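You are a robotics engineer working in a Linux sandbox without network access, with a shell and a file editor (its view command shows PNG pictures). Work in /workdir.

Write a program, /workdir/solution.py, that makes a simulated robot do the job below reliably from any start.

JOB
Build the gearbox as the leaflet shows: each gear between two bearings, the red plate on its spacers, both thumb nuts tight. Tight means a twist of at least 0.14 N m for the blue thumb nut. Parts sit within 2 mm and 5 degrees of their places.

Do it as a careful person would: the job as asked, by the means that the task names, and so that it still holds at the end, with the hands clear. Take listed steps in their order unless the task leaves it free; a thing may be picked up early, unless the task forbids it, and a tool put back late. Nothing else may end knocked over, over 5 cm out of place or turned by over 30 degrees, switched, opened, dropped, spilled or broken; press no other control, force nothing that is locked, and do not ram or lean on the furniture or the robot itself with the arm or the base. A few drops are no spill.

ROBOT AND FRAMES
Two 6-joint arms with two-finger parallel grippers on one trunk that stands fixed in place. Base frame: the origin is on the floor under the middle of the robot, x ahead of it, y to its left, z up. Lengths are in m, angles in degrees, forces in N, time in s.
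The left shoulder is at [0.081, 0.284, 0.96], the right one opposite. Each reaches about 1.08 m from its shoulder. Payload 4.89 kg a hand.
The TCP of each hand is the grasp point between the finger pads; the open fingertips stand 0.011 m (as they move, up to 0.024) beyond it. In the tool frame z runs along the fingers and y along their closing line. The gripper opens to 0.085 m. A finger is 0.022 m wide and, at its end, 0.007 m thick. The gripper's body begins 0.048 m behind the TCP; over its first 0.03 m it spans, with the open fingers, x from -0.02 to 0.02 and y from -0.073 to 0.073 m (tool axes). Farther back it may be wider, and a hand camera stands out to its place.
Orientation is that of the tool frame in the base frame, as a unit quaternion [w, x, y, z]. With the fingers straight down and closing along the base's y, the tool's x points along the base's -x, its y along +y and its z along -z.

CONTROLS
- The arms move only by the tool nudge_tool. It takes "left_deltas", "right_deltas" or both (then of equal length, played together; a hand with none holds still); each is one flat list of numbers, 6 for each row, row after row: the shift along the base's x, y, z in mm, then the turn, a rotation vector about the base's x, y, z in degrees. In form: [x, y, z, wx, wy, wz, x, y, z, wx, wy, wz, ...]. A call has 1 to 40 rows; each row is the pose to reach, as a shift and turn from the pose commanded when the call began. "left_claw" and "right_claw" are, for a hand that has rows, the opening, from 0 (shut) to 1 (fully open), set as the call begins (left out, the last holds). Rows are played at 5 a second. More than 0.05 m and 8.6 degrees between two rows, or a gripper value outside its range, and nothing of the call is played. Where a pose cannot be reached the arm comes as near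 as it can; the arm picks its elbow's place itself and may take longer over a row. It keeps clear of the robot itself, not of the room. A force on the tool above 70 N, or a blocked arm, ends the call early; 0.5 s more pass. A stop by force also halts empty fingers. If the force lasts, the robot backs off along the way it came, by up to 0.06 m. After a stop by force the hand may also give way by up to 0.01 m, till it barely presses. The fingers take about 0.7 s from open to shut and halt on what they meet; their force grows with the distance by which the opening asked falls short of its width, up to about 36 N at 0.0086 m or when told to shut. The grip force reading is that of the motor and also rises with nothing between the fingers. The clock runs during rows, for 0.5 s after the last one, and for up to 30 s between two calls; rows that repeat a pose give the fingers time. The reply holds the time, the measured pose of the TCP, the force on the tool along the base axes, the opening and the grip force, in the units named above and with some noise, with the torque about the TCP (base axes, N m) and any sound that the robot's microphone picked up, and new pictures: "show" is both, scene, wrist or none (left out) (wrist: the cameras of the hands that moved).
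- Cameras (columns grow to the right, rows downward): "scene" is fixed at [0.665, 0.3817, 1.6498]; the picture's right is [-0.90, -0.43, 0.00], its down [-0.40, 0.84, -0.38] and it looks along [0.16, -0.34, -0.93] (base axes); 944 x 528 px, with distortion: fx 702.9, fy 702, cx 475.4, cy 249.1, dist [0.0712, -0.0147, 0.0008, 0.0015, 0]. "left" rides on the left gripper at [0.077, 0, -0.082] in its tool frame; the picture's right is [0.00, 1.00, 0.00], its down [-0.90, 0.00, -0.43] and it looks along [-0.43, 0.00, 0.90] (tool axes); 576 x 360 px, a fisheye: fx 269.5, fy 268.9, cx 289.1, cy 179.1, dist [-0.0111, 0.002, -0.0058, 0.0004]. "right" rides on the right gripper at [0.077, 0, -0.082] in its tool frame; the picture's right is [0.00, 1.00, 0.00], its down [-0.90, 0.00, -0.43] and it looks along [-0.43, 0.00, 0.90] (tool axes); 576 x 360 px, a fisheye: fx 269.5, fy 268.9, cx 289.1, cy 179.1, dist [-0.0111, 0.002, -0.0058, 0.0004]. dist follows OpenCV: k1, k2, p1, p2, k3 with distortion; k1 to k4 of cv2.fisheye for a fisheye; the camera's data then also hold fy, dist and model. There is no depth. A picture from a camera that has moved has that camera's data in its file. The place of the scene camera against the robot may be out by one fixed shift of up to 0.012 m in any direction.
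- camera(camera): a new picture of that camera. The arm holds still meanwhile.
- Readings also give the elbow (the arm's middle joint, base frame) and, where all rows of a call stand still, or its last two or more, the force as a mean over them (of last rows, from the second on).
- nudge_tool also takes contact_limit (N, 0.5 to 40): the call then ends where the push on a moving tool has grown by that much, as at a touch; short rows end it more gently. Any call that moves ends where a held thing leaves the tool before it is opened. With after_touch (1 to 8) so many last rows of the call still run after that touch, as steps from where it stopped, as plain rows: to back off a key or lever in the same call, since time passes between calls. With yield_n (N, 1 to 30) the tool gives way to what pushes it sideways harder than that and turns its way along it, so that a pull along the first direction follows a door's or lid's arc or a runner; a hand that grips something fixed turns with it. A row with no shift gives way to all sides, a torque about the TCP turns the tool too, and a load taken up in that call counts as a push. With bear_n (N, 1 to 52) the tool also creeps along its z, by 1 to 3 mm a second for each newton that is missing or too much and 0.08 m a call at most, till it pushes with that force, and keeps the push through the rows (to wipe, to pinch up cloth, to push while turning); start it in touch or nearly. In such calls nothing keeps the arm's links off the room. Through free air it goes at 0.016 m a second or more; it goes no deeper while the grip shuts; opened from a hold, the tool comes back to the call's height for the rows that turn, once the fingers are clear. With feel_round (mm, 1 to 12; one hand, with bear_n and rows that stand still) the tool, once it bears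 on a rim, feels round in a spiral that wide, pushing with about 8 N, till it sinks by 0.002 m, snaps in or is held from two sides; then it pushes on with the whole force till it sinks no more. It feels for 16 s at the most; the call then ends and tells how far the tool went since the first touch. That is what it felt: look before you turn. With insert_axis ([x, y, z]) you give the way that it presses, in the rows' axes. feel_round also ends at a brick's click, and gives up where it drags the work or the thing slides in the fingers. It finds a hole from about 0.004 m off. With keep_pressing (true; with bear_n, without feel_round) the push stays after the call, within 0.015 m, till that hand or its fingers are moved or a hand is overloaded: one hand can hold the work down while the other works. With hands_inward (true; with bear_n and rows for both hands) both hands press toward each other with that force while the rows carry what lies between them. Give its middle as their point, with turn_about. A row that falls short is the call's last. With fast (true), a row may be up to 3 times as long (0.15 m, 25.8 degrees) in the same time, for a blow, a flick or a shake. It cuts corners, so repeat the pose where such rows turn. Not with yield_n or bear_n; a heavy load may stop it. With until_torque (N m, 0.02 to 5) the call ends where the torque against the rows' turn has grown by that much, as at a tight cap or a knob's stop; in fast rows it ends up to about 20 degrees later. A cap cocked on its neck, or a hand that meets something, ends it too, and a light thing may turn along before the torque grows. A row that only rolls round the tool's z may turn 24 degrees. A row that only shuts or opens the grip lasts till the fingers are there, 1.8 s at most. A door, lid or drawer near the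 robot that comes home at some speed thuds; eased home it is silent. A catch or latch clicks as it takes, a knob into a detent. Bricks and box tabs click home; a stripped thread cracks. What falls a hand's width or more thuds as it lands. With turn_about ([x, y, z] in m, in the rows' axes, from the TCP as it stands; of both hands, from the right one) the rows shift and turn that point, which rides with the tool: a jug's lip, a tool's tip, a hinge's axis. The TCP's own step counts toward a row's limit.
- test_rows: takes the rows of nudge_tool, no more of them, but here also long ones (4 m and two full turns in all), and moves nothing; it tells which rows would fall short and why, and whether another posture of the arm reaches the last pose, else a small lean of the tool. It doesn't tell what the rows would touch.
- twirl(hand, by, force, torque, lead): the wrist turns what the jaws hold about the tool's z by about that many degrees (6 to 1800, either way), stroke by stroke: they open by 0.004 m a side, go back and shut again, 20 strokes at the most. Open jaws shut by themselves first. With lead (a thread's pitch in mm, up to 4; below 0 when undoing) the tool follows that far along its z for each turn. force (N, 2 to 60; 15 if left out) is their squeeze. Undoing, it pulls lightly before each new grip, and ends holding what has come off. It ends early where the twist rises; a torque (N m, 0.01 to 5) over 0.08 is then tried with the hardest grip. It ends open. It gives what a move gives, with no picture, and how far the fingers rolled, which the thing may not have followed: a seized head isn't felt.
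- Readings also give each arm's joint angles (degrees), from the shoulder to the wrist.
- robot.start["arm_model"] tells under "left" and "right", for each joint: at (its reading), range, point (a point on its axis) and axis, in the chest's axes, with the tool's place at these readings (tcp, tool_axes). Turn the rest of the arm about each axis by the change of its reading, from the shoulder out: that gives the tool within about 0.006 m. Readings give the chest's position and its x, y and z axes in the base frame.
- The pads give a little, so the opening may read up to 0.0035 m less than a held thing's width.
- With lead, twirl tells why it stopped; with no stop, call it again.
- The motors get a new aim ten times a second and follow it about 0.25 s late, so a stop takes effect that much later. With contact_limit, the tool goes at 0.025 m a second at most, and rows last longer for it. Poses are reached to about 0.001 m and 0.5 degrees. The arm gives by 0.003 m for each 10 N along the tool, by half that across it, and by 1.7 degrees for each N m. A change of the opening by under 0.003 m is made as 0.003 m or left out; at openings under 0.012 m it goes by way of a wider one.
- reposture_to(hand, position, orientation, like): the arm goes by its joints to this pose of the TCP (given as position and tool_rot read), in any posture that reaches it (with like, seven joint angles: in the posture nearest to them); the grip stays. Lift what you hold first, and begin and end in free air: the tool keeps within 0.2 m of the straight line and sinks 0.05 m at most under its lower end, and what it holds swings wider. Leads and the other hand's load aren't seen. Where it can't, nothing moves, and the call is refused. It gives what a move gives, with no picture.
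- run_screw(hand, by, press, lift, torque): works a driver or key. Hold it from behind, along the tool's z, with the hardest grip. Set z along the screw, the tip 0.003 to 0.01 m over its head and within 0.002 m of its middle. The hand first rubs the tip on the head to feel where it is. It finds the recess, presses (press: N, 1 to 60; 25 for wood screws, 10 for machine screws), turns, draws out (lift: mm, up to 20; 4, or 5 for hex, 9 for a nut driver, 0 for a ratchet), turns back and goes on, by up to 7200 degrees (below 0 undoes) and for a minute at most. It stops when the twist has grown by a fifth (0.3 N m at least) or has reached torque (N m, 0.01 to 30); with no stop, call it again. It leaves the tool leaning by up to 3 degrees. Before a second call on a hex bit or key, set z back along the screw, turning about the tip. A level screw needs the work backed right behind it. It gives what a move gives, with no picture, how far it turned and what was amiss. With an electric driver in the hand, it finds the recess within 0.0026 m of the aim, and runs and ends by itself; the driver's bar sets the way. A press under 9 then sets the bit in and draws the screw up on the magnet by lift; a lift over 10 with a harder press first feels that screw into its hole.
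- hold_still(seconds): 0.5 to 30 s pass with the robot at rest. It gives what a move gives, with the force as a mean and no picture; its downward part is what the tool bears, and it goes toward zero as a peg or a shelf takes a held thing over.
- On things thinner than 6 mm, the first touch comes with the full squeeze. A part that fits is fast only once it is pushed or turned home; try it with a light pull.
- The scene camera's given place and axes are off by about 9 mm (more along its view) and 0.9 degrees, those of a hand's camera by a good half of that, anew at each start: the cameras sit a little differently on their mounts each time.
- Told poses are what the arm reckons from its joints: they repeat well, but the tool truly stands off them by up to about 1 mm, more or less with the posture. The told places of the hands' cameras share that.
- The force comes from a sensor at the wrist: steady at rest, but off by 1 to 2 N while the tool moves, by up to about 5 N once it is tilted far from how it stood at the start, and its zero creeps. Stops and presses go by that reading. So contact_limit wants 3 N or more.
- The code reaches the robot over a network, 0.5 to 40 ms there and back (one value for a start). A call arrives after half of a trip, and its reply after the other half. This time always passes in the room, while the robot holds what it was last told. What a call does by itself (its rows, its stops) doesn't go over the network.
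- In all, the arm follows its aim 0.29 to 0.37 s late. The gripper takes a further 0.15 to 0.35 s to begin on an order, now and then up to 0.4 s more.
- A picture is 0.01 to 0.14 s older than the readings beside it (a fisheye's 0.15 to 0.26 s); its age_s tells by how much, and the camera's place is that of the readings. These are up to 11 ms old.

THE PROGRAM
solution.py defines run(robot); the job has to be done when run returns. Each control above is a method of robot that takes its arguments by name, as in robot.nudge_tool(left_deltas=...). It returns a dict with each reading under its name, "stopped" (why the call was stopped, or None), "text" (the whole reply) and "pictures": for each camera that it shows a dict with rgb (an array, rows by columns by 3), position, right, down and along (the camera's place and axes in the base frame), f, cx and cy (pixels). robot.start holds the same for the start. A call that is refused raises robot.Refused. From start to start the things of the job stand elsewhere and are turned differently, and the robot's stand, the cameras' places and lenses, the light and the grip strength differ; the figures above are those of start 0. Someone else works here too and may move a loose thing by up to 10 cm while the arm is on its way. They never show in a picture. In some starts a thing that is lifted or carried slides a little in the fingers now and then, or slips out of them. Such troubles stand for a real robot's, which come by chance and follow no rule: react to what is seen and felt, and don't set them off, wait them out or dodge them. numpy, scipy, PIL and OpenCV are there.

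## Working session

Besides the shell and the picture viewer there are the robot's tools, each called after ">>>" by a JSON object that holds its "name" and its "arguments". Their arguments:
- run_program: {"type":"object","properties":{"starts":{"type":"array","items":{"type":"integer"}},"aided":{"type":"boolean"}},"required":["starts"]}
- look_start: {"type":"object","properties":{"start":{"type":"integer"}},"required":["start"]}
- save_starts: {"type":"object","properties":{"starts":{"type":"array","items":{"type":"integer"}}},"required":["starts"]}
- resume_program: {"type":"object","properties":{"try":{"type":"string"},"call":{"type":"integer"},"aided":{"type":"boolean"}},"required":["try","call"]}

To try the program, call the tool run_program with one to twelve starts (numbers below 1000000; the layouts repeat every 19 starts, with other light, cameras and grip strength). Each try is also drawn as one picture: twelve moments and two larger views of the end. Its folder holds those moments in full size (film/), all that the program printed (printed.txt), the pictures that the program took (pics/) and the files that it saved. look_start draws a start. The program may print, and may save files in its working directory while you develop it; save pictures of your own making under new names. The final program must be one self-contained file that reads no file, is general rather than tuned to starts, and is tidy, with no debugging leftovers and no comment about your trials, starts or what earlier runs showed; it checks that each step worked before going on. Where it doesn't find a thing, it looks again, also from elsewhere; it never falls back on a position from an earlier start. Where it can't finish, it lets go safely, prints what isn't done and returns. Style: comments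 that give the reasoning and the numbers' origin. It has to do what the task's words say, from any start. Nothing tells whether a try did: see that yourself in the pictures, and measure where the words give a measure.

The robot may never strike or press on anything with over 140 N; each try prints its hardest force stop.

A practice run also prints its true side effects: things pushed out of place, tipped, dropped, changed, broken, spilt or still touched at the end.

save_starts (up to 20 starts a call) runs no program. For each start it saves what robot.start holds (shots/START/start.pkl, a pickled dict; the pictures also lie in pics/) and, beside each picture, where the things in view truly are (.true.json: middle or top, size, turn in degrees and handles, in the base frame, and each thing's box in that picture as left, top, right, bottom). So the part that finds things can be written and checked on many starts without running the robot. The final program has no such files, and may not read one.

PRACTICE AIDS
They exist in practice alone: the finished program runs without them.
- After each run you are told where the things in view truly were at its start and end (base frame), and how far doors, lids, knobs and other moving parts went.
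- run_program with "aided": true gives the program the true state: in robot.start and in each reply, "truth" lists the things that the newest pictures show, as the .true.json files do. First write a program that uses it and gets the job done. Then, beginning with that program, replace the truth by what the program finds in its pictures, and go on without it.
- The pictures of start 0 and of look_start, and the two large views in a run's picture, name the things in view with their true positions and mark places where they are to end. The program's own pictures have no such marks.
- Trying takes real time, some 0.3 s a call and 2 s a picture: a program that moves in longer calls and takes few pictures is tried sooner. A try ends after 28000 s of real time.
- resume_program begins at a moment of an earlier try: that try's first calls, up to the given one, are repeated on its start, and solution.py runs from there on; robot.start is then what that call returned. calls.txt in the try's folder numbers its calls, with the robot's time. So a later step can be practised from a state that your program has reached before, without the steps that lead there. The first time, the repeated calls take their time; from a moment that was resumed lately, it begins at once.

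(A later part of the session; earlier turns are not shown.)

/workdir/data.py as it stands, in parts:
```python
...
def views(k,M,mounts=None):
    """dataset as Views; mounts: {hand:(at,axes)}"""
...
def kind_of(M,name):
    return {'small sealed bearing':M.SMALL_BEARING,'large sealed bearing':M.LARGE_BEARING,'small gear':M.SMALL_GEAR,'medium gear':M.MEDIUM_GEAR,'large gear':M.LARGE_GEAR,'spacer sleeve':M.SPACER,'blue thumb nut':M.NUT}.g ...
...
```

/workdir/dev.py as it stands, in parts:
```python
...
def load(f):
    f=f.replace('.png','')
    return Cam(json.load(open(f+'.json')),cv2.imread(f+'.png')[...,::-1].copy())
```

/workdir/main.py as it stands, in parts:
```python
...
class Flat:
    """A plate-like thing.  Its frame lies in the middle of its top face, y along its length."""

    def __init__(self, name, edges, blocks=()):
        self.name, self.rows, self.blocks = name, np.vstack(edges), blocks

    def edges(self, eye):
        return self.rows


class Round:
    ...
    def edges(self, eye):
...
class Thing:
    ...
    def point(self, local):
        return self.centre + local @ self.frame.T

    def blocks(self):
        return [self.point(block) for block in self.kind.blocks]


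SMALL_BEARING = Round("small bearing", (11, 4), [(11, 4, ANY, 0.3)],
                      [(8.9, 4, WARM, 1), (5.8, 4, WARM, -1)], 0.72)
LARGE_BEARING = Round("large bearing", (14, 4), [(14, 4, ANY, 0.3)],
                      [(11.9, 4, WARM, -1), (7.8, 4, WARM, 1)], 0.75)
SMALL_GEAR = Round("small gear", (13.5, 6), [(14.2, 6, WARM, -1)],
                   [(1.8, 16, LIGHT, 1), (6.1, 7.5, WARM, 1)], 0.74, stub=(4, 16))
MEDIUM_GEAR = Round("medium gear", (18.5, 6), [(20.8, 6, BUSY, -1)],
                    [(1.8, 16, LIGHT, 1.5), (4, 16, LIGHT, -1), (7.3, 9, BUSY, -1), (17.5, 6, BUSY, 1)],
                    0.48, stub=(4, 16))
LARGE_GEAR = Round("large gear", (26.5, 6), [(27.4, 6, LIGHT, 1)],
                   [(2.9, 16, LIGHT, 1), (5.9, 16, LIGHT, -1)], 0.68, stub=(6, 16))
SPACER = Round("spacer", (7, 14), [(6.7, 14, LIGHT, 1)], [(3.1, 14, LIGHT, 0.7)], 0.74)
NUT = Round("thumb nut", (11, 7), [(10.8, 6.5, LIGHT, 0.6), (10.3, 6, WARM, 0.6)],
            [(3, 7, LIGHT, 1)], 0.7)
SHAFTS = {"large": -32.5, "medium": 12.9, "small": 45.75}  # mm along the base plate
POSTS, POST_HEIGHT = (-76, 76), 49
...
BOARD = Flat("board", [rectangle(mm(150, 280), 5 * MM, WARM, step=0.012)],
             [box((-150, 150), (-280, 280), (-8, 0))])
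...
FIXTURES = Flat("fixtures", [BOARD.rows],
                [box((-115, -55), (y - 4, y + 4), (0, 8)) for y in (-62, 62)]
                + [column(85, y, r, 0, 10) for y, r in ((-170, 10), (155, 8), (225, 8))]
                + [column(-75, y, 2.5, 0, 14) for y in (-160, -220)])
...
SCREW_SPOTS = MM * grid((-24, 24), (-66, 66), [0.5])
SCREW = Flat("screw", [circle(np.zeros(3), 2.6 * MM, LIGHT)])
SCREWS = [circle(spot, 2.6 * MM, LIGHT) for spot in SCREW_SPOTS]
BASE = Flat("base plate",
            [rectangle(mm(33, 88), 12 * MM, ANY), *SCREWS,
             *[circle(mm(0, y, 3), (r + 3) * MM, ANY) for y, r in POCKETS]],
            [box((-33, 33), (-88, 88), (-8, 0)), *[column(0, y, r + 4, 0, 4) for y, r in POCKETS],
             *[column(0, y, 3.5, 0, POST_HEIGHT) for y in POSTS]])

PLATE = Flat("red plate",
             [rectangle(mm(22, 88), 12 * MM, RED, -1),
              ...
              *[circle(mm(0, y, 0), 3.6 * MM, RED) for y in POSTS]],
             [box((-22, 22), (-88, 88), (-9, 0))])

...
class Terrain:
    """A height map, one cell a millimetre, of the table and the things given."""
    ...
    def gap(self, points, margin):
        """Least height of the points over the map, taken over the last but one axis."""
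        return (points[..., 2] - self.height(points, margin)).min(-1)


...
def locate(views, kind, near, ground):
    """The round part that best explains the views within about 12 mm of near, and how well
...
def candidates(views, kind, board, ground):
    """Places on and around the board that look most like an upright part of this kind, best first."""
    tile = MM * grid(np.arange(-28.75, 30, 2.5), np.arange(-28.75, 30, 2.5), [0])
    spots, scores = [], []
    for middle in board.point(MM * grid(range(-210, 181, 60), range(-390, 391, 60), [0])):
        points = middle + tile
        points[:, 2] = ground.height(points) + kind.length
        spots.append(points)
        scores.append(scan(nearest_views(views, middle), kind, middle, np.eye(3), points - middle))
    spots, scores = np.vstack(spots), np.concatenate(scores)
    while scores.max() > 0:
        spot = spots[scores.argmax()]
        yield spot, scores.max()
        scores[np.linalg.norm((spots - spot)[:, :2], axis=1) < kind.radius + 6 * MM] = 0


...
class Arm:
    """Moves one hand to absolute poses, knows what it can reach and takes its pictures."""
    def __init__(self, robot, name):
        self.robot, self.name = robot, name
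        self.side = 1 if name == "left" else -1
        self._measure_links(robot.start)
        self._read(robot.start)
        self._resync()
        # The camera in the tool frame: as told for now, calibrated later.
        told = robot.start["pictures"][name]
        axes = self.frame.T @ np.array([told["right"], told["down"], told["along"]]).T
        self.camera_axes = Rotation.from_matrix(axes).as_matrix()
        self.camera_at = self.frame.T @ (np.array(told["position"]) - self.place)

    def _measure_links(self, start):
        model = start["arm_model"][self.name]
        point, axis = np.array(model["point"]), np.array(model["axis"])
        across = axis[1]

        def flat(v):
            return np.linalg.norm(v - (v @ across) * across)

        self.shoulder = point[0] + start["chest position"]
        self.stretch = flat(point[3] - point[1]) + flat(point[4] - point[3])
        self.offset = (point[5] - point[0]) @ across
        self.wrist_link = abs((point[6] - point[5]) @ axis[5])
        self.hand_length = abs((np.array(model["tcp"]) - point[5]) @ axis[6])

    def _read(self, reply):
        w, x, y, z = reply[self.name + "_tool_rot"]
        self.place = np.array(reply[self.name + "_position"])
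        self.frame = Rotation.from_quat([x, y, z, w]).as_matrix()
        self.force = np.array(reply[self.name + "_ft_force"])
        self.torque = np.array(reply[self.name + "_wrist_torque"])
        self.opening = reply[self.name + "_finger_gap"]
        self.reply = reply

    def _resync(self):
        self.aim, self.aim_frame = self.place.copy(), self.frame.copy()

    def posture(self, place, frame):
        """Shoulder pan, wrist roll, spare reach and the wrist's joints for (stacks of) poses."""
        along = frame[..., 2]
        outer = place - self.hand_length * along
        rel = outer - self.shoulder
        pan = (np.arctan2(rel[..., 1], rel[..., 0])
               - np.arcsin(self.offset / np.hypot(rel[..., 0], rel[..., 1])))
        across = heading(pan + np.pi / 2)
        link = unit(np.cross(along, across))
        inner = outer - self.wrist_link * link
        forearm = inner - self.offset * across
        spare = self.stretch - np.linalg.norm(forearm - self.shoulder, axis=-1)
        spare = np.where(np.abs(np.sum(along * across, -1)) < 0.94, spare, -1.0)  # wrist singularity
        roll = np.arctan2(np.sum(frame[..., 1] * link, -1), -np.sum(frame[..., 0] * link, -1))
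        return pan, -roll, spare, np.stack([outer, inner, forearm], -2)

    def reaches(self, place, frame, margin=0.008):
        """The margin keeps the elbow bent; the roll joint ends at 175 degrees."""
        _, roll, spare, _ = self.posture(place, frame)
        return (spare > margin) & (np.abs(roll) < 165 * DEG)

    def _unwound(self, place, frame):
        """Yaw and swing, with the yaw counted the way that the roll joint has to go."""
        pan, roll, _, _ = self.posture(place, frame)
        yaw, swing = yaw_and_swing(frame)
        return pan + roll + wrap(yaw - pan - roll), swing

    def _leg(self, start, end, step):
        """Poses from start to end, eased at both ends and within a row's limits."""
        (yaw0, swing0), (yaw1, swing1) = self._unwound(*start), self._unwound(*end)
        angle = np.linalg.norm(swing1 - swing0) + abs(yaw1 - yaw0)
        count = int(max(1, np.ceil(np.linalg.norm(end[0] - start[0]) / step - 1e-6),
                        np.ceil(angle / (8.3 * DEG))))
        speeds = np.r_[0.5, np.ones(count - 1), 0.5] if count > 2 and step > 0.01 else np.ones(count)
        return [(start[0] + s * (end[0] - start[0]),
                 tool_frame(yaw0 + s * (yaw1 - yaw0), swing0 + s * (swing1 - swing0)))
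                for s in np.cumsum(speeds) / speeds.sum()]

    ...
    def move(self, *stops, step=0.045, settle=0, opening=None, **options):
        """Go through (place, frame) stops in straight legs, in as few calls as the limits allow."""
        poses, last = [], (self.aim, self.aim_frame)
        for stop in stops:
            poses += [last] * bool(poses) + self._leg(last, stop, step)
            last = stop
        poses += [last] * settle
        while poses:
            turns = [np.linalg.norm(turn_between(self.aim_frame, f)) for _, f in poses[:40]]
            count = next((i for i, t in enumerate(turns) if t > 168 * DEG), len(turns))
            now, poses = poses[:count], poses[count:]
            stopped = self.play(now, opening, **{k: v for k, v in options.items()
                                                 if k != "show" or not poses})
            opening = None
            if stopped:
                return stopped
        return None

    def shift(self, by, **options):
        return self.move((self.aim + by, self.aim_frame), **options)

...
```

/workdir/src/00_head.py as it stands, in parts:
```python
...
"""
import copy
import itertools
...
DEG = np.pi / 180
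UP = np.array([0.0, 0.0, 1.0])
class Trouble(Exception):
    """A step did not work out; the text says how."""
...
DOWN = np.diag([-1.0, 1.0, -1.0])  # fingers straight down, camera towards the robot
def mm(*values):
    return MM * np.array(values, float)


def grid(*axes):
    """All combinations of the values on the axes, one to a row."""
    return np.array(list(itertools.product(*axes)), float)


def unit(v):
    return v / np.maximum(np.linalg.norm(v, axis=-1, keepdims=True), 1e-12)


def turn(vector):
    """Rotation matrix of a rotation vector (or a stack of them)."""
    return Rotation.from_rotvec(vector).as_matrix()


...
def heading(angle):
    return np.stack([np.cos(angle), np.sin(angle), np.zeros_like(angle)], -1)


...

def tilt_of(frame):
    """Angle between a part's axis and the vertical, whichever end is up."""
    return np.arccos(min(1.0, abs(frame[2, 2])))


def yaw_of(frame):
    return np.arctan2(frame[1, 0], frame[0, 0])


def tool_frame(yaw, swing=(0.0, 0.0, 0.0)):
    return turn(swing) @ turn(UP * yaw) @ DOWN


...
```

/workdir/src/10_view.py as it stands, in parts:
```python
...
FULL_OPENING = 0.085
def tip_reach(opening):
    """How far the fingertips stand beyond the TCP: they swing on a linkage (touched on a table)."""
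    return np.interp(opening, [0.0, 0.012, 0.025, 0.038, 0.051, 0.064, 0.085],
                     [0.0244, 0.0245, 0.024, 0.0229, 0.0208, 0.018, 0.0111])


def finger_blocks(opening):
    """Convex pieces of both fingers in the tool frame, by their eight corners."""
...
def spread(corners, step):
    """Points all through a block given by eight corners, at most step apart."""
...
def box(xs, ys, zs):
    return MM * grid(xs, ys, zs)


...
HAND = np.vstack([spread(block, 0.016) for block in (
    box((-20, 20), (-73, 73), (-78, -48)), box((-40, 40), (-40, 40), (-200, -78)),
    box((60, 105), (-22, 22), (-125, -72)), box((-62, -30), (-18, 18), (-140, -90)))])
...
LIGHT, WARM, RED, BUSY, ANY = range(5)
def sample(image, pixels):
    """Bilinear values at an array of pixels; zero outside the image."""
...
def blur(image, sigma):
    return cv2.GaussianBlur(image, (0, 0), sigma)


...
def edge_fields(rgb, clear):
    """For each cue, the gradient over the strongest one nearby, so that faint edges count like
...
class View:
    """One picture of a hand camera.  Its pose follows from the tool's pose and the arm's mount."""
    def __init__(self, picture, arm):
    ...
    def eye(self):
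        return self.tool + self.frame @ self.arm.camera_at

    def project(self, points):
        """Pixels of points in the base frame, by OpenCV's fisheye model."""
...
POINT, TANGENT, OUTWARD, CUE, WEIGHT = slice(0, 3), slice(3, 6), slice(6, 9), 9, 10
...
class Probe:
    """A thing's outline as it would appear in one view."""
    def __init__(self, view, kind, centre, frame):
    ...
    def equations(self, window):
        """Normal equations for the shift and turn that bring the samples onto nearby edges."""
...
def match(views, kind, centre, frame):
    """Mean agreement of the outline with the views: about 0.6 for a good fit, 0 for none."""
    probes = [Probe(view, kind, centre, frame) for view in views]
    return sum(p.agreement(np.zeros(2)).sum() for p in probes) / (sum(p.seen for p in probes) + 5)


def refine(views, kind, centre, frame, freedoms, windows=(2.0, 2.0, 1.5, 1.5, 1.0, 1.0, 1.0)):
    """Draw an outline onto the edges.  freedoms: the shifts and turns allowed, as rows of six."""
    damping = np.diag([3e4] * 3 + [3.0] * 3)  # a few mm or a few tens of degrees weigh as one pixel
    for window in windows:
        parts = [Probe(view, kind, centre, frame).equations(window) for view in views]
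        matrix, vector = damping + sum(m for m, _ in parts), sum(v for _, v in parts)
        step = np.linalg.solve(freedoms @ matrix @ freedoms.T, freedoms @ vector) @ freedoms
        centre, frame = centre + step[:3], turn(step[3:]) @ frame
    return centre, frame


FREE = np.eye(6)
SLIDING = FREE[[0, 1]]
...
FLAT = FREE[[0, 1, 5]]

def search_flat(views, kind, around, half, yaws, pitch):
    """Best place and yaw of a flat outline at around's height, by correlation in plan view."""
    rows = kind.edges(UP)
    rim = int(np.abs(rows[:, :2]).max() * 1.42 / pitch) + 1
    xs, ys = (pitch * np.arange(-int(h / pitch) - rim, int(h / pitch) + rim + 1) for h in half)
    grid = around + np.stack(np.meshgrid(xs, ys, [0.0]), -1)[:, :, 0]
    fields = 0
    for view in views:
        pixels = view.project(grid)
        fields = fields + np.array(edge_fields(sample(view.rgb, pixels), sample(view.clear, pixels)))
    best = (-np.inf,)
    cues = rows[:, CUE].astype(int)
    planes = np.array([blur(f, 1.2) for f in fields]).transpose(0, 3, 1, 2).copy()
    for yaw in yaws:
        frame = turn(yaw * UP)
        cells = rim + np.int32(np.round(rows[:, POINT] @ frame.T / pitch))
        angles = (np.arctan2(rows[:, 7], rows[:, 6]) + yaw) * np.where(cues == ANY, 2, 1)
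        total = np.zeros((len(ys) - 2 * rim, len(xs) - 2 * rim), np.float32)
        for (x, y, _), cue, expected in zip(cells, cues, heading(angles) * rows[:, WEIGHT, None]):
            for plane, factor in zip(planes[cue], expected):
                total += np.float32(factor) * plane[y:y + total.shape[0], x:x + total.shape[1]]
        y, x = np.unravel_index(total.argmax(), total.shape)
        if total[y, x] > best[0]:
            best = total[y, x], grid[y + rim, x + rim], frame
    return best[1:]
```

```bash
cd /workdir; rm src/25_cal.py; python3 - <<'E'
s=open('/workdir/src/10_view.py').read()
s=s.replace('''    damping = np.diag([3e4] * 3 + [3.0] * 3)  # a few mm or a few tens of degrees weigh as one pixel
    for window in windows:
        parts = [Probe(view, kind, centre, frame).equations(window) for view in views]
        matrix, vector = damping + sum(m for m, _ in parts), sum(v for _, v in parts)
''','''    for window in windows:
        # Damping keeps still what the pictures can't tell: 6 mm or 30 degrees weigh as a pixel.
        matrix, vector = np.diag([3e4] * 3 + [3.0] * 3), np.zeros(6)
        for view in views:
            more, further = Probe(view, kind, centre, frame).equations(window)
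            matrix, vector = matrix + more, vector + further
''')
a=s.index('def search_flat')
s=s[:a]+'''def search_flat(view, kind, around, half, yaws, pitch):
    """Best pose of a flat outline at around's height: correlation in plan view, then a free fit."""
    rows = kind.edges(UP)
    rim = int(np.linalg.norm(rows[:, :2], axis=1).max() / pitch) + 2
    xs, ys = (pitch * np.arange(-int(h / pitch) - rim, int(h / pitch) + rim + 1) for h in half)
    plan = around + np.stack(np.meshgrid(xs, ys, [0.0]), -1)[:, :, 0]
    pixels = view.project(plan)
    fields = edge_fields(sample(view.rgb, pixels), sample(view.clear, pixels))
    planes = np.array([blur(field, 1.2) for field in fields]).transpose(0, 3, 1, 2).copy()
    cues, best = rows[:, CUE].astype(int), (-np.inf,)
    for yaw in yaws:
        frame = turn(yaw * UP)
        cells = rim + np.int32(np.round(rows[:, POINT] @ frame.T / pitch))
        outward = rows[:, OUTWARD] @ frame.T
        angles = np.arctan2(outward[:, 1], outward[:, 0]) * np.where(cues == ANY, 2, 1)
        total = np.zeros((len(ys) - 2 * rim, len(xs) - 2 * rim), np.float32)
        for (x, y, _), cue, expected in zip(cells, cues, heading(angles) * rows[:, WEIGHT, None]):
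            for plane, factor in zip(planes[cue], np.float32(expected)):
                total += factor * plane[y:y + total.shape[0], x:x + total.shape[1]]
        y, x = np.unravel_index(total.argmax(), total.shape)
        if total[y, x] > best[0]:
            best = total[y, x], plan[y + rim, x + rim], frame
    return best[1:]


def find_flat(view, kind, around, half, yaws, pitch, rises=(0,), freedoms=FLAT):
    """A flat thing anywhere within half of around, tried at several heights, and its match."""
    poses = [refine([view], kind, *search_flat(view, kind, around + rise * UP, half, yaws, pitch),
                    freedoms, (3, 3, 2, 2, 1.5, 1)) for rise in rises]
    scores = [match([view], kind, *pose) for pose in poses]
    return Thing(kind, *poses[np.argmax(scores)]), max(scores)


'''
s=s.replace('''"""Best pose of a flat outline at around's height: correlation in plan view, then a free fit."""''','''"""Best place and frame of a flat outline at around's height, by correlation in plan view."""''')
open('/workdir/src/10_view.py','w').write(s)

s=open('/workdir/src/20_kit.py').read()
s=s.replace('''PLATE = Flat(''','''# For aiming: only the screws and the long sides, which look the same from either end.
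BASE_MARKS = Flat("base plate", [*SCREWS, BASE.rows[np.abs(BASE.rows[:, 0]) == 33 * MM][::3]])

PLATE_TOP = 37  # over the base plate, when it lies on the spacers
PLATE = Flat(''')
s=s.replace('''             [box((-22, 22), (-88, 88), (-9, 0))])''','''             [box((-22, 22), (-88, 88), (-9, 0))], radius=22 * MM, usual=0.7)''')
s=s.replace('''    def __init__(self, name, edges, blocks=()):
        self.name, self.rows, self.blocks = name, np.vstack(edges), blocks
''','''    def __init__(self, name, edges, blocks=(), radius=None, usual=None):
        self.name, self.rows, self.blocks = name, np.vstack(edges), blocks
        self.radius, self.usual = radius, usual  # as for Round; only of a plate that is gripped
''')
s=s.replace("        yield spot, scores.max()\n","        yield spot\n")
open('/workdir/src/20_kit.py','w').write(s)

s=open('/workdir/src/30_arm.py').read()
s=s.replace('''        self._measure_links(robot.start)
''','''        self.offset = np.zeros(3)  # added to its readings, so that both arms agree on places
        self.held = None  # the part in the fingers, as a Thing in the tool frame
        self._measure_links(robot.start)
''')
s=s.replace("self.offset = (point[5] - point[0]) @ across","self.sidestep = (point[5] - point[0]) @ across")
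s=s.replace("np.arcsin(self.offset /","np.arcsin(self.sidestep /").replace("inner - self.offset * across","inner - self.sidestep * across")
s=s.replace('''self.place = np.array(reply[self.name + "_position"])''','''self.place = reply[self.name + "_position"] + self.offset''')
s=s.replace('''        self.torque = np.array(reply[self.name + "_wrist_torque"])\n''','')
a=s.index('    def reaches');b=s.index('    def _unwound')
s=s[:a]+'''    def spare_reach(self, place, frame):
        """How far the elbow is from straight (m); negative too beyond the roll joint's range."""
        _, roll, spare, _ = self.posture(place, frame)
        return np.where(np.abs(roll) < 165 * DEG, spare, -1.0)

    def clearance(self, terrain, place, frame):
        """Height over the terrain of the hand's body and of the wrist, whose joints are 65 mm round."""
        wrist = self.posture(place, frame)[3]
        return np.minimum(terrain.gap(carried(HAND, place, frame), 12), terrain.gap(wrist, 12) - 0.065)

'''+s[b:]
s=s.replace("self._leg(","self.leg(").replace("def _leg(","def leg(")
a=s.index('    def shift(')
s=s[:a]+'''    def go(self, *stops, **options):
        """As move, where nothing should be met."""
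        stopped = self.move(*stops, **options)
        if stopped:
            raise Trouble(f"the {self.name} arm was stopped: {stopped}")

    def feel(self, place, limit=6.0, step=1.5 * MM):
        """Go there slowly, ending at a touch of limit N.  Returns how far short it ended."""
        way = unit(place - self.aim)
        self.move((place, self.aim_frame), step=step, contact_limit=limit)
        return (place - self.place) @ way

    def grip(self, opening):
        self.go((self.aim, self.aim_frame), opening=opening, settle=1)

    def look(self, *stops, **options):
        """Go there and take a picture; two still rows let it catch up with the readings."""
        self.go(*(stops or [(self.aim, self.aim_frame)]), settle=2, show="wrist", **options)
        return View(self.reply["pictures"][self.name], self)

    def twirl(self, **options):
        self._read(self.robot.twirl(hand=self.name, **options))
        self._resync()
        return self.reply["stopped"]

    def correct(self, by):
        self.offset, self.place, self.aim = self.offset + by, self.place + by, self.aim + by

    def lifted(self, place, frame, floor):
        """The same pose, raised until the hand and what it holds are above floor."""
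        points = np.vstack([HAND, *finger_blocks(0.02), *finger_blocks(FULL_OPENING),
                            *(self.held.blocks() if self.held else [])])
        return place + max(0.0, floor - carried(points, place, frame)[:, 2].min()) * UP, frame

    def route(self, terrain, floor, place, frame):
        """Stops that lead up over floor, across, and to just above the pose.  If the straight way
        swings the hand into something or out of reach, it goes higher or nearer the body."""
        start, end = self.lifted(self.aim, self.aim_frame, floor), self.lifted(place, frame, floor)
        for rise, back in (0, 0), (0.03, 0), (0.03, 0.04), (0.06, 0.06), (0.1, 0.1):
            vias = [(p + rise * UP - back * unit(p - self.shoulder), f) for p, f in (start, end)]
            poses = self.leg(*vias, 0.02)
            places, frames = np.array([p for p, _ in poses]), np.array([f for _, f in poses])
            if (all(self.lifted(p, f, floor - 5 * MM)[0][2] == p[2] for p, f in poses)
                    and self.posture(places, frames)[2].min() > 0
                    and self.clearance(terrain, places, frames).min() > 0):
                break
        stops, last = [], (self.aim, self.aim_frame)
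        for stop in start, *vias, end:
            if np.linalg.norm(stop[0] - last[0]) > MM or not np.allclose(stop[1], last[1]):
                stops.append(stop)
                last = stop
        return stops[:-1] + [end]

    def viewpoint(self, terrain, floor, target, yaws, distance=0.17, slant=25 * DEG, tilt=0.0):
        """A pose from which the camera sees target, at the first of the yaws that serves.
        The fingers lean away from the shoulder as far as the reach demands."""
        ray = np.array([-np.sin(slant), 0, np.cos(slant)])
        outward = np.cross(heading(self.posture(target, DOWN)[0]), UP)
        for more, yaw in itertools.product(np.arange(0, 50, 5) * DEG, yaws):
            frame = tool_frame(yaw, outward * (tilt + more))
            place, _ = self.lifted(target - frame @ (self.camera_at + distance * ray), frame, floor)
            if self.spare_reach(place, frame) > 0.01 and self.clearance(terrain, place, frame) > 0:
                return place, frame
        return None


def calibrate(arm, views, guess):
    """Find how the camera really sits on the hand, from the base plate's four screws as seen from
    several sides.  guess has the plate's true height and its place within 3 cm."""
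    yaw, sightings = yaw_of(guess.frame), []
    for view in views:
        base, _ = find_flat(view, BASE, guess.centre, (0.03, 0.03), yaw + np.arange(-3, 4) * DEG,
                            MM, rises=mm(-16, -8, 0, 8, 16), freedoms=FREE)
        for spot in SCREW_SPOTS:
            pose = refine([view], SCREW, base.point(spot), base.frame, SLIDING)
            if match([view], SCREW, *pose) > 0.25:
                sightings.append((view, spot, view.project(pose[0])))
    told_at, told_axes = arm.camera_at, arm.camera_axes

    def base_for(x):
        return Thing(BASE, guess.centre + x[6:9] * MM, turn((yaw + x[9] * DEG) * UP))

    def misses(x):
        """Pixel errors; then the told mount, trusted to about 5 mm and half a degree."""
        arm.camera_at, arm.camera_axes = told_at + x[:3] * MM, told_axes @ turn(x[3:6] * DEG)
        errors = [view.project(base_for(x).point(spot)) - pixel for view, spot, pixel in sightings]
        return np.r_[np.ravel(errors), x[:3] / 30, x[3:6] / 3, x[8] * guess.sure]

    x = least_squares(misses, np.zeros(10), loss="soft_l1", f_scale=0.4).x
    if np.sum(np.linalg.norm(misses(x)[:-7].reshape(-1, 2), axis=1) < 1.2) < 3 * len(views):
        arm.camera_at, arm.camera_axes = told_at, told_axes
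        raise Trouble("the base plate's screws were not seen well enough")
    return base_for(x)


'''
s=s.replace('''def calibrate(arm, views, guess):
    """Find how the camera really sits on the hand, from the base plate's four screws as seen from
    several sides.  guess has the plate's true height and its place within 3 cm."""''','''def calibrate(arm, views, guess, felt):
    """Find how the camera really sits on the hand, from the base plate's four screws as seen from
    several sides.  guess is within 3 cm of the plate; felt tells that its height is exact."""''').replace("x[8] * guess.sure","x[8] * 5 * felt")
open('/workdir/src/30_arm.py','w').write(s)

s=open('/workdir/src/00_head.py').read()
s=s.replace('''def tilt_of(''','''def carried(points, place, frame):
    """Points given in the tool frame, in the base frame, for one pose or a stack of them."""
    return place[..., None, :] + points @ np.swapaxes(frame, -1, -2)


def tilt_of(''')
open('/workdir/src/00_head.py','w').write(s)
E
cat > src/40_plan.py <<'E'
# ---------------------------------------------------------------- choosing a grip

# A step of the leaflet.  y and z: where the part's frame ends, in mm on the base plate.
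# engage: how many mm above that it first meets what it goes onto.
# grips, best first: a point so many mm up from the fingertips goes so many mm over that frame.
Step = collections.namedtuple("Step", "kind y z engage grips")

BEARINGS = {"large": LARGE_BEARING, "medium": SMALL_BEARING, "small": SMALL_BEARING}
# The medium gear goes in first: it has a neighbour on either side, 0.4 and 0.9 mm away.
GEARS = {"medium": MEDIUM_GEAR, "small": SMALL_GEAR, "large": LARGE_GEAR}
STEPS = (
    # A lower bearing is held by its upper half, since the pocket's rim is 4 mm high.
    [Step(kind, SHAFTS[size], 4, 4, [(2, 2.3), (1, 2.5)]) for size, kind in BEARINGS.items()]
    + [Step(kind, SHAFTS[size], 17, 12, [(6, 0.5), (4, 2), (0, 1)]) for size, kind in GEARS.items()]
    + [Step(kind, SHAFTS[size], 30, 7, [(4, 2.5), (2, 2.3), (1, 2.5)]) for size, kind in BEARINGS.items()]
    + [Step(SPACER, y, 14, POST_HEIGHT, [(8, 4), (4, 6), (-0.5, 1)]) for y in POSTS]
    + [Step(PLATE, 0, PLATE_TOP, POST_HEIGHT - 28, [(5, -4), (4, -2.5)])]
    # A nut drops 6 mm down the post before it meets the thread, and then takes six turns.
    + [Step(NUT, y, POST_HEIGHT + 1, 6, [(6, 2.5), (3, 3), (0, 1)]) for y in POSTS])

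# A pose of the tool at a part.  early: how far above it the fingertips may land on something.
Stance = collections.namedtuple("Stance", "cost place frame opening early")
Plan = collections.namedtuple("Plan", "cost arm hold pick put final")
NOWHERE = Stance(np.inf, None, None, None, None)
HOVER = 0.07  # the most that a tool is lifted to be clear of the posts


@functools.lru_cache(maxsize=None)
def finger_points(width, opening):
    """The space that the fingers sweep between these openings: pads closely, linkage coarsely."""
    wide, shut = finger_blocks(opening), finger_blocks(width)
    return np.vstack([spread(block, 4 * MM) for block in (*wide[:4], *shut[:2])]
                     + [spread(block, 9 * MM) for block in wide[4:]])


def hold_for(kind, lean, bite, at, spin=0.0):
    """A part in the tool frame.  With a positive lean the camera's side of the hand is raised."""
    frame = (turn(spin * UP) @ DOWN @ turn([0, lean, 0])).T
    return Thing(kind, (tip_reach(2 * kind.radius) - bite * MM) * UP - at * MM * frame[:, 2], frame)


def best_stance(arm, terrain, hold, thing, spares, earlies=(0.0,), square=False):
    """The roomiest tool pose that has the held part where thing is.  A round part may be turned
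    about its axis or taken from its other end.  spares: how much wider than it the fingers open."""
    frames = thing.frame[None]
    if isinstance(hold.kind, Round):
        frames = thing.frame @ turn(np.outer(np.arange(0, 360, 10) * DEG, UP))
        frames = np.vstack([frames, frames * [1, -1, -1]])
    tools = frames @ hold.frame.T
    places = thing.centre - tools @ hold.centre
    spare = np.minimum(arm.spare_reach(places, tools), arm.spare_reach(places + HOVER * UP, tools))
    usable = (spare > 4 * MM) & (tools[:, 2, 2] < -0.25)
    places, tools, spare = places[usable], tools[usable], spare[usable]
    # A bent elbow, little roll and a level closing line are better; so is closing across the
    # base plate, where its ends and screws are in sight.
    costs = (0.7 * (spare < 0.015) + 0.15 * np.abs(arm.posture(places, tools)[1])
             + 4 * np.abs(tools[:, 2, 1]) + square * 2 * np.abs(tools[:, :, 1] @ thing.frame[:, 1]))
    costs[arm.clearance(terrain, places, tools) < 5 * MM] = np.inf
    best, width = NOWHERE, 2 * hold.kind.radius
    for (narrow, spare), early in itertools.product(enumerate(spares), earlies):
        points = carried(finger_points(width, width + spare), places + early * UP, tools)
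        room = np.select([terrain.gap(points, margin) > 0.7 * MM for margin in (7, 4, 2)], [0, 1, 3], np.inf)
        total = costs + room + narrow + 0.5 * early / MM
        if len(total) and total.min() < best.cost:
            i = total.argmin()
            best = Stance(total[i], places[i], tools[i], width + spare, early)
    return best


def best_plan(arms, terrain, step, part, goals, final):
    """The best way to take part to one of the goals with one grip, or None.  Leaning the hand
    about its closing line gains reach and lets it set a lying part upright."""
    best = None
    spins = (-np.pi / 2, np.pi / 2) if part.kind is PLATE else (0.0,)
    for lean in sorted((*range(-30, 71, 5),), key=abs):
        for (rank, grip), spin, (second, arm) in itertools.product(
                enumerate(step.grips), spins, enumerate(arms)):
            cost = abs(lean) / 8 + rank + 0.3 * second
            if best and cost >= best.cost:
                continue
            hold = hold_for(part.kind, lean * DEG, *grip, spin)
            pick = best_stance(arm, terrain, hold, part, mm(12, 6))
            for goal in goals if pick.cost < np.inf else []:
                put = best_stance(arm, terrain, hold, goal, mm(7),
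                                  mm(0, 1.5) if final else mm(0, 2, 5), square=final)
                if cost + pick.cost + put.cost < (best.cost if best else np.inf):
                    best = Plan(cost + pick.cost + put.cost, arm, hold, pick, put, final)
    return best


def free_spots(arms, terrain, board, count=3):
    """Bare places on the board with room for the fingers, within the reach of both arms if may be."""
    bare = np.abs(terrain.heights - board.centre[2]) < 0.5 * MM
    room = cv2.distanceTransform(np.uint8(bare), cv2.DIST_L2, 3) * MM
    spots = board.point(MM * grid(range(-120, 121, 10), range(-250, 251, 10), [0]))
    cells = np.int32((spots[:, :2] - terrain.ORIGIN) / MM)
    reach = np.min([arm.posture(spots + 0.1 * UP, DOWN[None])[2] for arm in arms], 0)
    merit = np.minimum(room[cells[:, 0], cells[:, 1]], 0.045) + 0.3 * np.minimum(reach, 0.03)
    for _ in range(count):
        spot = spots[merit.argmax()]
        merit[np.linalg.norm(spots - spot, axis=1) < 0.06] = -np.inf
        yield spot


E
sed -i 's/^import copy$/import collections\nimport copy\nimport functools/; /^from scipy import ndimage/d' src/00_head.py; ./build.sh; cat > t_plan.py <<'E'
import data,main as M,numpy as np,time,pickle,sys
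from main import *
class R: pass
def truth_things(T):
    out=[]
    for t in T:
        kind=data.kind_of(M,t['name']);c=np.array(t['centre'])
        if kind: out.append(Thing(kind,c,np.eye(3)));out[-1].t=t
        elif 'top plate' in t['name']: out.append(Thing(PLATE,c+[0,0,.005],np.eye(3)))
    return out
if __name__=='__main__':
  MT=pickle.load(open('mounts.pkl','rb'))
  for k in map(int,sys.argv[1:]):
    r=R();r.start=pickle.load(open(f'shots/{k}/start.pkl','rb'));arms=[Arm(r,'right'),Arm(r,'left')]
    T,b,V,_=data.views(k,M,MT[k]);loose=truth_things(T);t0=time.time()
    board=Thing(BOARD,b,np.eye(3));fixed=[Thing(FIXTURES,b,np.eye(3)),Thing(BASE,b+[.035,0,.008],np.eye(3))];base=fixed[1]
    for th in loose:
        if th.kind is not PLATE and th.t['tilt']:
            vs=[v for v in V if isinstance(v.tag,tuple) and list(v.tag[1])==list(th.t['centre'])]
            f,q=locate(vs,th.kind,th.centre,Terrain(board,[]));print('   ',th.kind.name,th.t['tilt'],round(tilt_of(f.frame)/DEG,1),np.round((f.centre-th.centre)/MM,1),round(q,2));th.frame=f.frame
    line=''
    for st in STEPS:
        goal=Thing(st.kind,base.point(mm(0,st.y,st.z)),base.frame)
        for rep in range(3):
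            ps=[]
            for p in loose:
                if p.kind is st.kind:
                    te=Terrain(board,fixed+[o for o in loose if o is not p])
                    pl=best_plan(arms,te,st,p,[goal],True)
                    if not pl:
                        goals=[Thing(p.kind,s+p.kind.length*UP,np.eye(3)) for s in free_spots(arms,te,board)]
                        pl=best_plan(arms,te,st,p,goals,False)
                    if pl: ps.append((pl.cost+20*(not pl.final),pl,p))
            if not ps: line+=' NONE:'+st.kind.name;break
            _,pl,p=min(ps,key=lambda a:a[0]);loose.remove(p)
            lean=np.degrees(np.arctan2(pl.hold.frame[0,2],-pl.hold.frame[2,2]))
            line+=' %s%s%s%.0f/%.0f'%(st.kind.name[0]+st.kind.name.split()[-1][0],'' if pl.final else '~',pl.arm.name[0].upper(),lean+0,pl.cost)
            if pl.final: fixed.append(goal);break
            loose.append(Thing(p.kind,pl.put.place+pl.put.frame@pl.hold.centre,np.eye(3)))
    print(k,line,'%.0fs'%(time.time()-t0),flush=True)
E
export OMP_NUM_THREADS=1 OPENBLAS_NUM_THREADS=1; python3 t_plan.py 0 1 2 3 4 5 6 7 8 9 > v/f1.txt & python3 t_plan.py 10 11 12 13 14 15 16 17 18 > v/f2.txt; wait; cat v/f1.txt v/f2.txt
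```

```text
0  lbR-5/3 sbL0/1 sbL0/1 mgL0/1 sgL-5/2 lgR-10/2 lbR-5/3 sbL0/2 sbL0/2 ssR-5/4 ssL0/4 rpL0/1 tnL-15/3 tnL-20/4 5s
1  lbR0/1 sbR0/1 sbL0/1 mgL0/0 sgL0/2 lgR0/0 lbR0/0 sbL0/1 sbL0/2 ssR0/3 ssL0/4 rpR0/0 tnR-10/1 tnL-10/2 5s
2  lbR-5/3 sbL0/1 sbL0/1 mgL0/1 sgL0/2 lgR-10/2 lbR-5/2 sbL0/2 sbL0/2 ssR-5/4 ssL35/10 rpL0/1 tnL-15/3 tnL-20/4 4s
    large gear 26 25.5 [ 0.7 -0.2  0.4] 0.86
3  lbR0/1 sbR0/1 sbL0/1 mgL0/1 sgL0/2 lgR0/0 lbR0/0 sbL0/1 sbL0/2 ssR0/3 ssL0/4 rpR0/0 tnR-10/1 tnL-10/2 5s
    small gear 46 47.4 [-0.1  0.5 -0.4] 0.99
    spacer 90 85.6 [-0.8  1.2 -0.5] 1.08
4  lbR0/1 sbR0/1 sbL0/1 mgL0/1 sgL35/7 lgR0/0 lbR0/0 sbL0/1 sbL0/2 ssR0/3 ssR60/15 rpR0/0 tnR-10/1 tnL-10/2 5s
5  lbR0/1 sbR0/1 sbR0/1 mgL0/0 sgL0/1 lgR0/0 lbR0/0 sbL0/1 sbL0/1 ssR0/3 ssR0/3 rpR0/0 tnR-5/1 tnR-10/1 4s
6  lbR0/1 sbR0/1 sbR0/1 mgR-10/1 sgL-5/2 lgR0/0 lbR0/0 sbR0/1 sbR-5/2 ssR0/3 ssR0/3 rpR0/0 tnR0/0 tnR-10/1 4s
    large gear 26 26.8 [ 0.  -0.4 -0.8] 0.99
    spacer 90 89.3 [ 0.2 -0.6 -0.5] 0.89
7  lbR0/1 sbR0/1 sbL0/1 mgL0/0 sgL0/2 lgR0/0 lbR0/0 sbL0/1 sbL0/2 ssR-25/8 NONE:spacer rpR0/0 tnR-10/1 tnL-10/2 5s
8  lbR0/1 sbL0/1 sbL0/1 mgL0/1 sgL0/2 lgR0/0 lbR0/0 sbL0/2 sbL0/2 ssR0/3 ssL0/4 rpL0/1 tnL0/0 tnL-10/2 4s
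9  lbR0/1 sbR0/1 sbR0/1 mgL0/0 sgL-5/2 lgR0/0 lbR0/0 sbR0/1 sbL0/1 ssR0/3 ssR-5/4 rpR0/0 tnR-5/1 tnR-10/1 4s
10  lbR0/1 sbR0/1 sbL0/1 mgL0/1 sgL0/2 lgR0/0 lbR0/0 sbL0/1 sbL0/2 ssR0/3 ssL0/3 rpR0/0 tnR-10/1 tnR-10/1 4s
11  lbR-5/3 sbL0/1 sbL0/1 mgL0/1 sgL0/2 lgR-10/2 lbR-5/3 sbL0/2 sbL0/2 ssR-5/4 ssL-5/4 rpL0/1 tnL-10/3 tnL-20/4 5s
12  lbR0/1 sbR0/1 sbL0/1 mgL0/1 sgL0/2 lgR0/0 lbR0/0 sbL0/1 sbL0/2 ssR0/3 ssR-15/8 rpR0/0 tnR-5/1 tnL-10/2 4s
13  lbL0/1 sbL0/1 sbL0/1 mgL0/1 sgL0/2 lgR-5/1 lbR-5/1 sbL0/2 sbL0/2 ssR0/3 ssL-15/5 rpL0/1 tnL0/0 tnL-5/1 4s
14  lbR-5/3 sbL0/1 sbL0/1 mgL0/1 sgL0/2 lgR-10/2 lbR-5/2 sbL0/2 sbL0/2 ssR-5/4 ssL35/8 rpL0/1 tnL-15/3 tnL-20/4 4s
15  lbL0/1 sbL0/1 sbL0/1 mgL0/1 sgL0/2 lgR-5/1 lbR-5/1 sbL0/2 sbL0/2 ssR0/3 ssL0/4 rpL0/1 tnL0/0 tnL-5/1 5s
16  lbR0/1 sbR0/1 sbL0/1 mgL0/1 sgL0/2 lgR0/0 lbR0/0 sbL0/1 sbL0/2 ssR0/3 ssR-10/4 rpR0/0 tnR-10/1 tnL-10/2 4s
17  lbR0/1 sbR0/1 sbR0/1 mgR-10/2 sgL-5/2 lgR0/0 lbR0/0 sbR0/1 sbR-5/2 ssR0/3 ssR0/3 rpR0/0 tnR0/0 tnR-5/1 4s
    small gear 90 87.4 [-0.7 -0.9  0.2] 0.94
    large gear 26 26.2 [-0.1  0.6  0.6] 0.98
18  lbR0/1 sbL0/1 sbL0/1 mgL0/1 sgL-30/7 lgR-20/3 lbR0/0 sbL0/2 sbL0/2 ssR0/3 ssR-15/5 rpL0/1 tnL-5/1 tnL-5/1 5s
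```

```bash
cd /workdir; ls; wc src/*.py; cat build.sh
```

```text
__pycache__
build.sh
cal1.pkl
cal1.py
cal1b.py
cal2.py
cal3.py
collect_main.py
collect_solution.py
data.py
dev.py
main.py
mont.py
mounts.pkl
pics
runs
shots
solution.py
src
start0
t1.py
t_avg.py
t_cal.py
t_find.py
t_flat.py
t_plan.py
t_rad.py
v
xlib.py
   91   329  2493 src/00_head.py
  254  1597 12272 src/10_view.py
  218  1529 10998 src/20_kit.py
  215  1367 11442 src/30_arm.py
  104   902  6127 src/40_plan.py
  882  5724 43332 total
#!/bin/bash
cd /workdir; cat src/*.py > main.py; python3 -c "import main"
```

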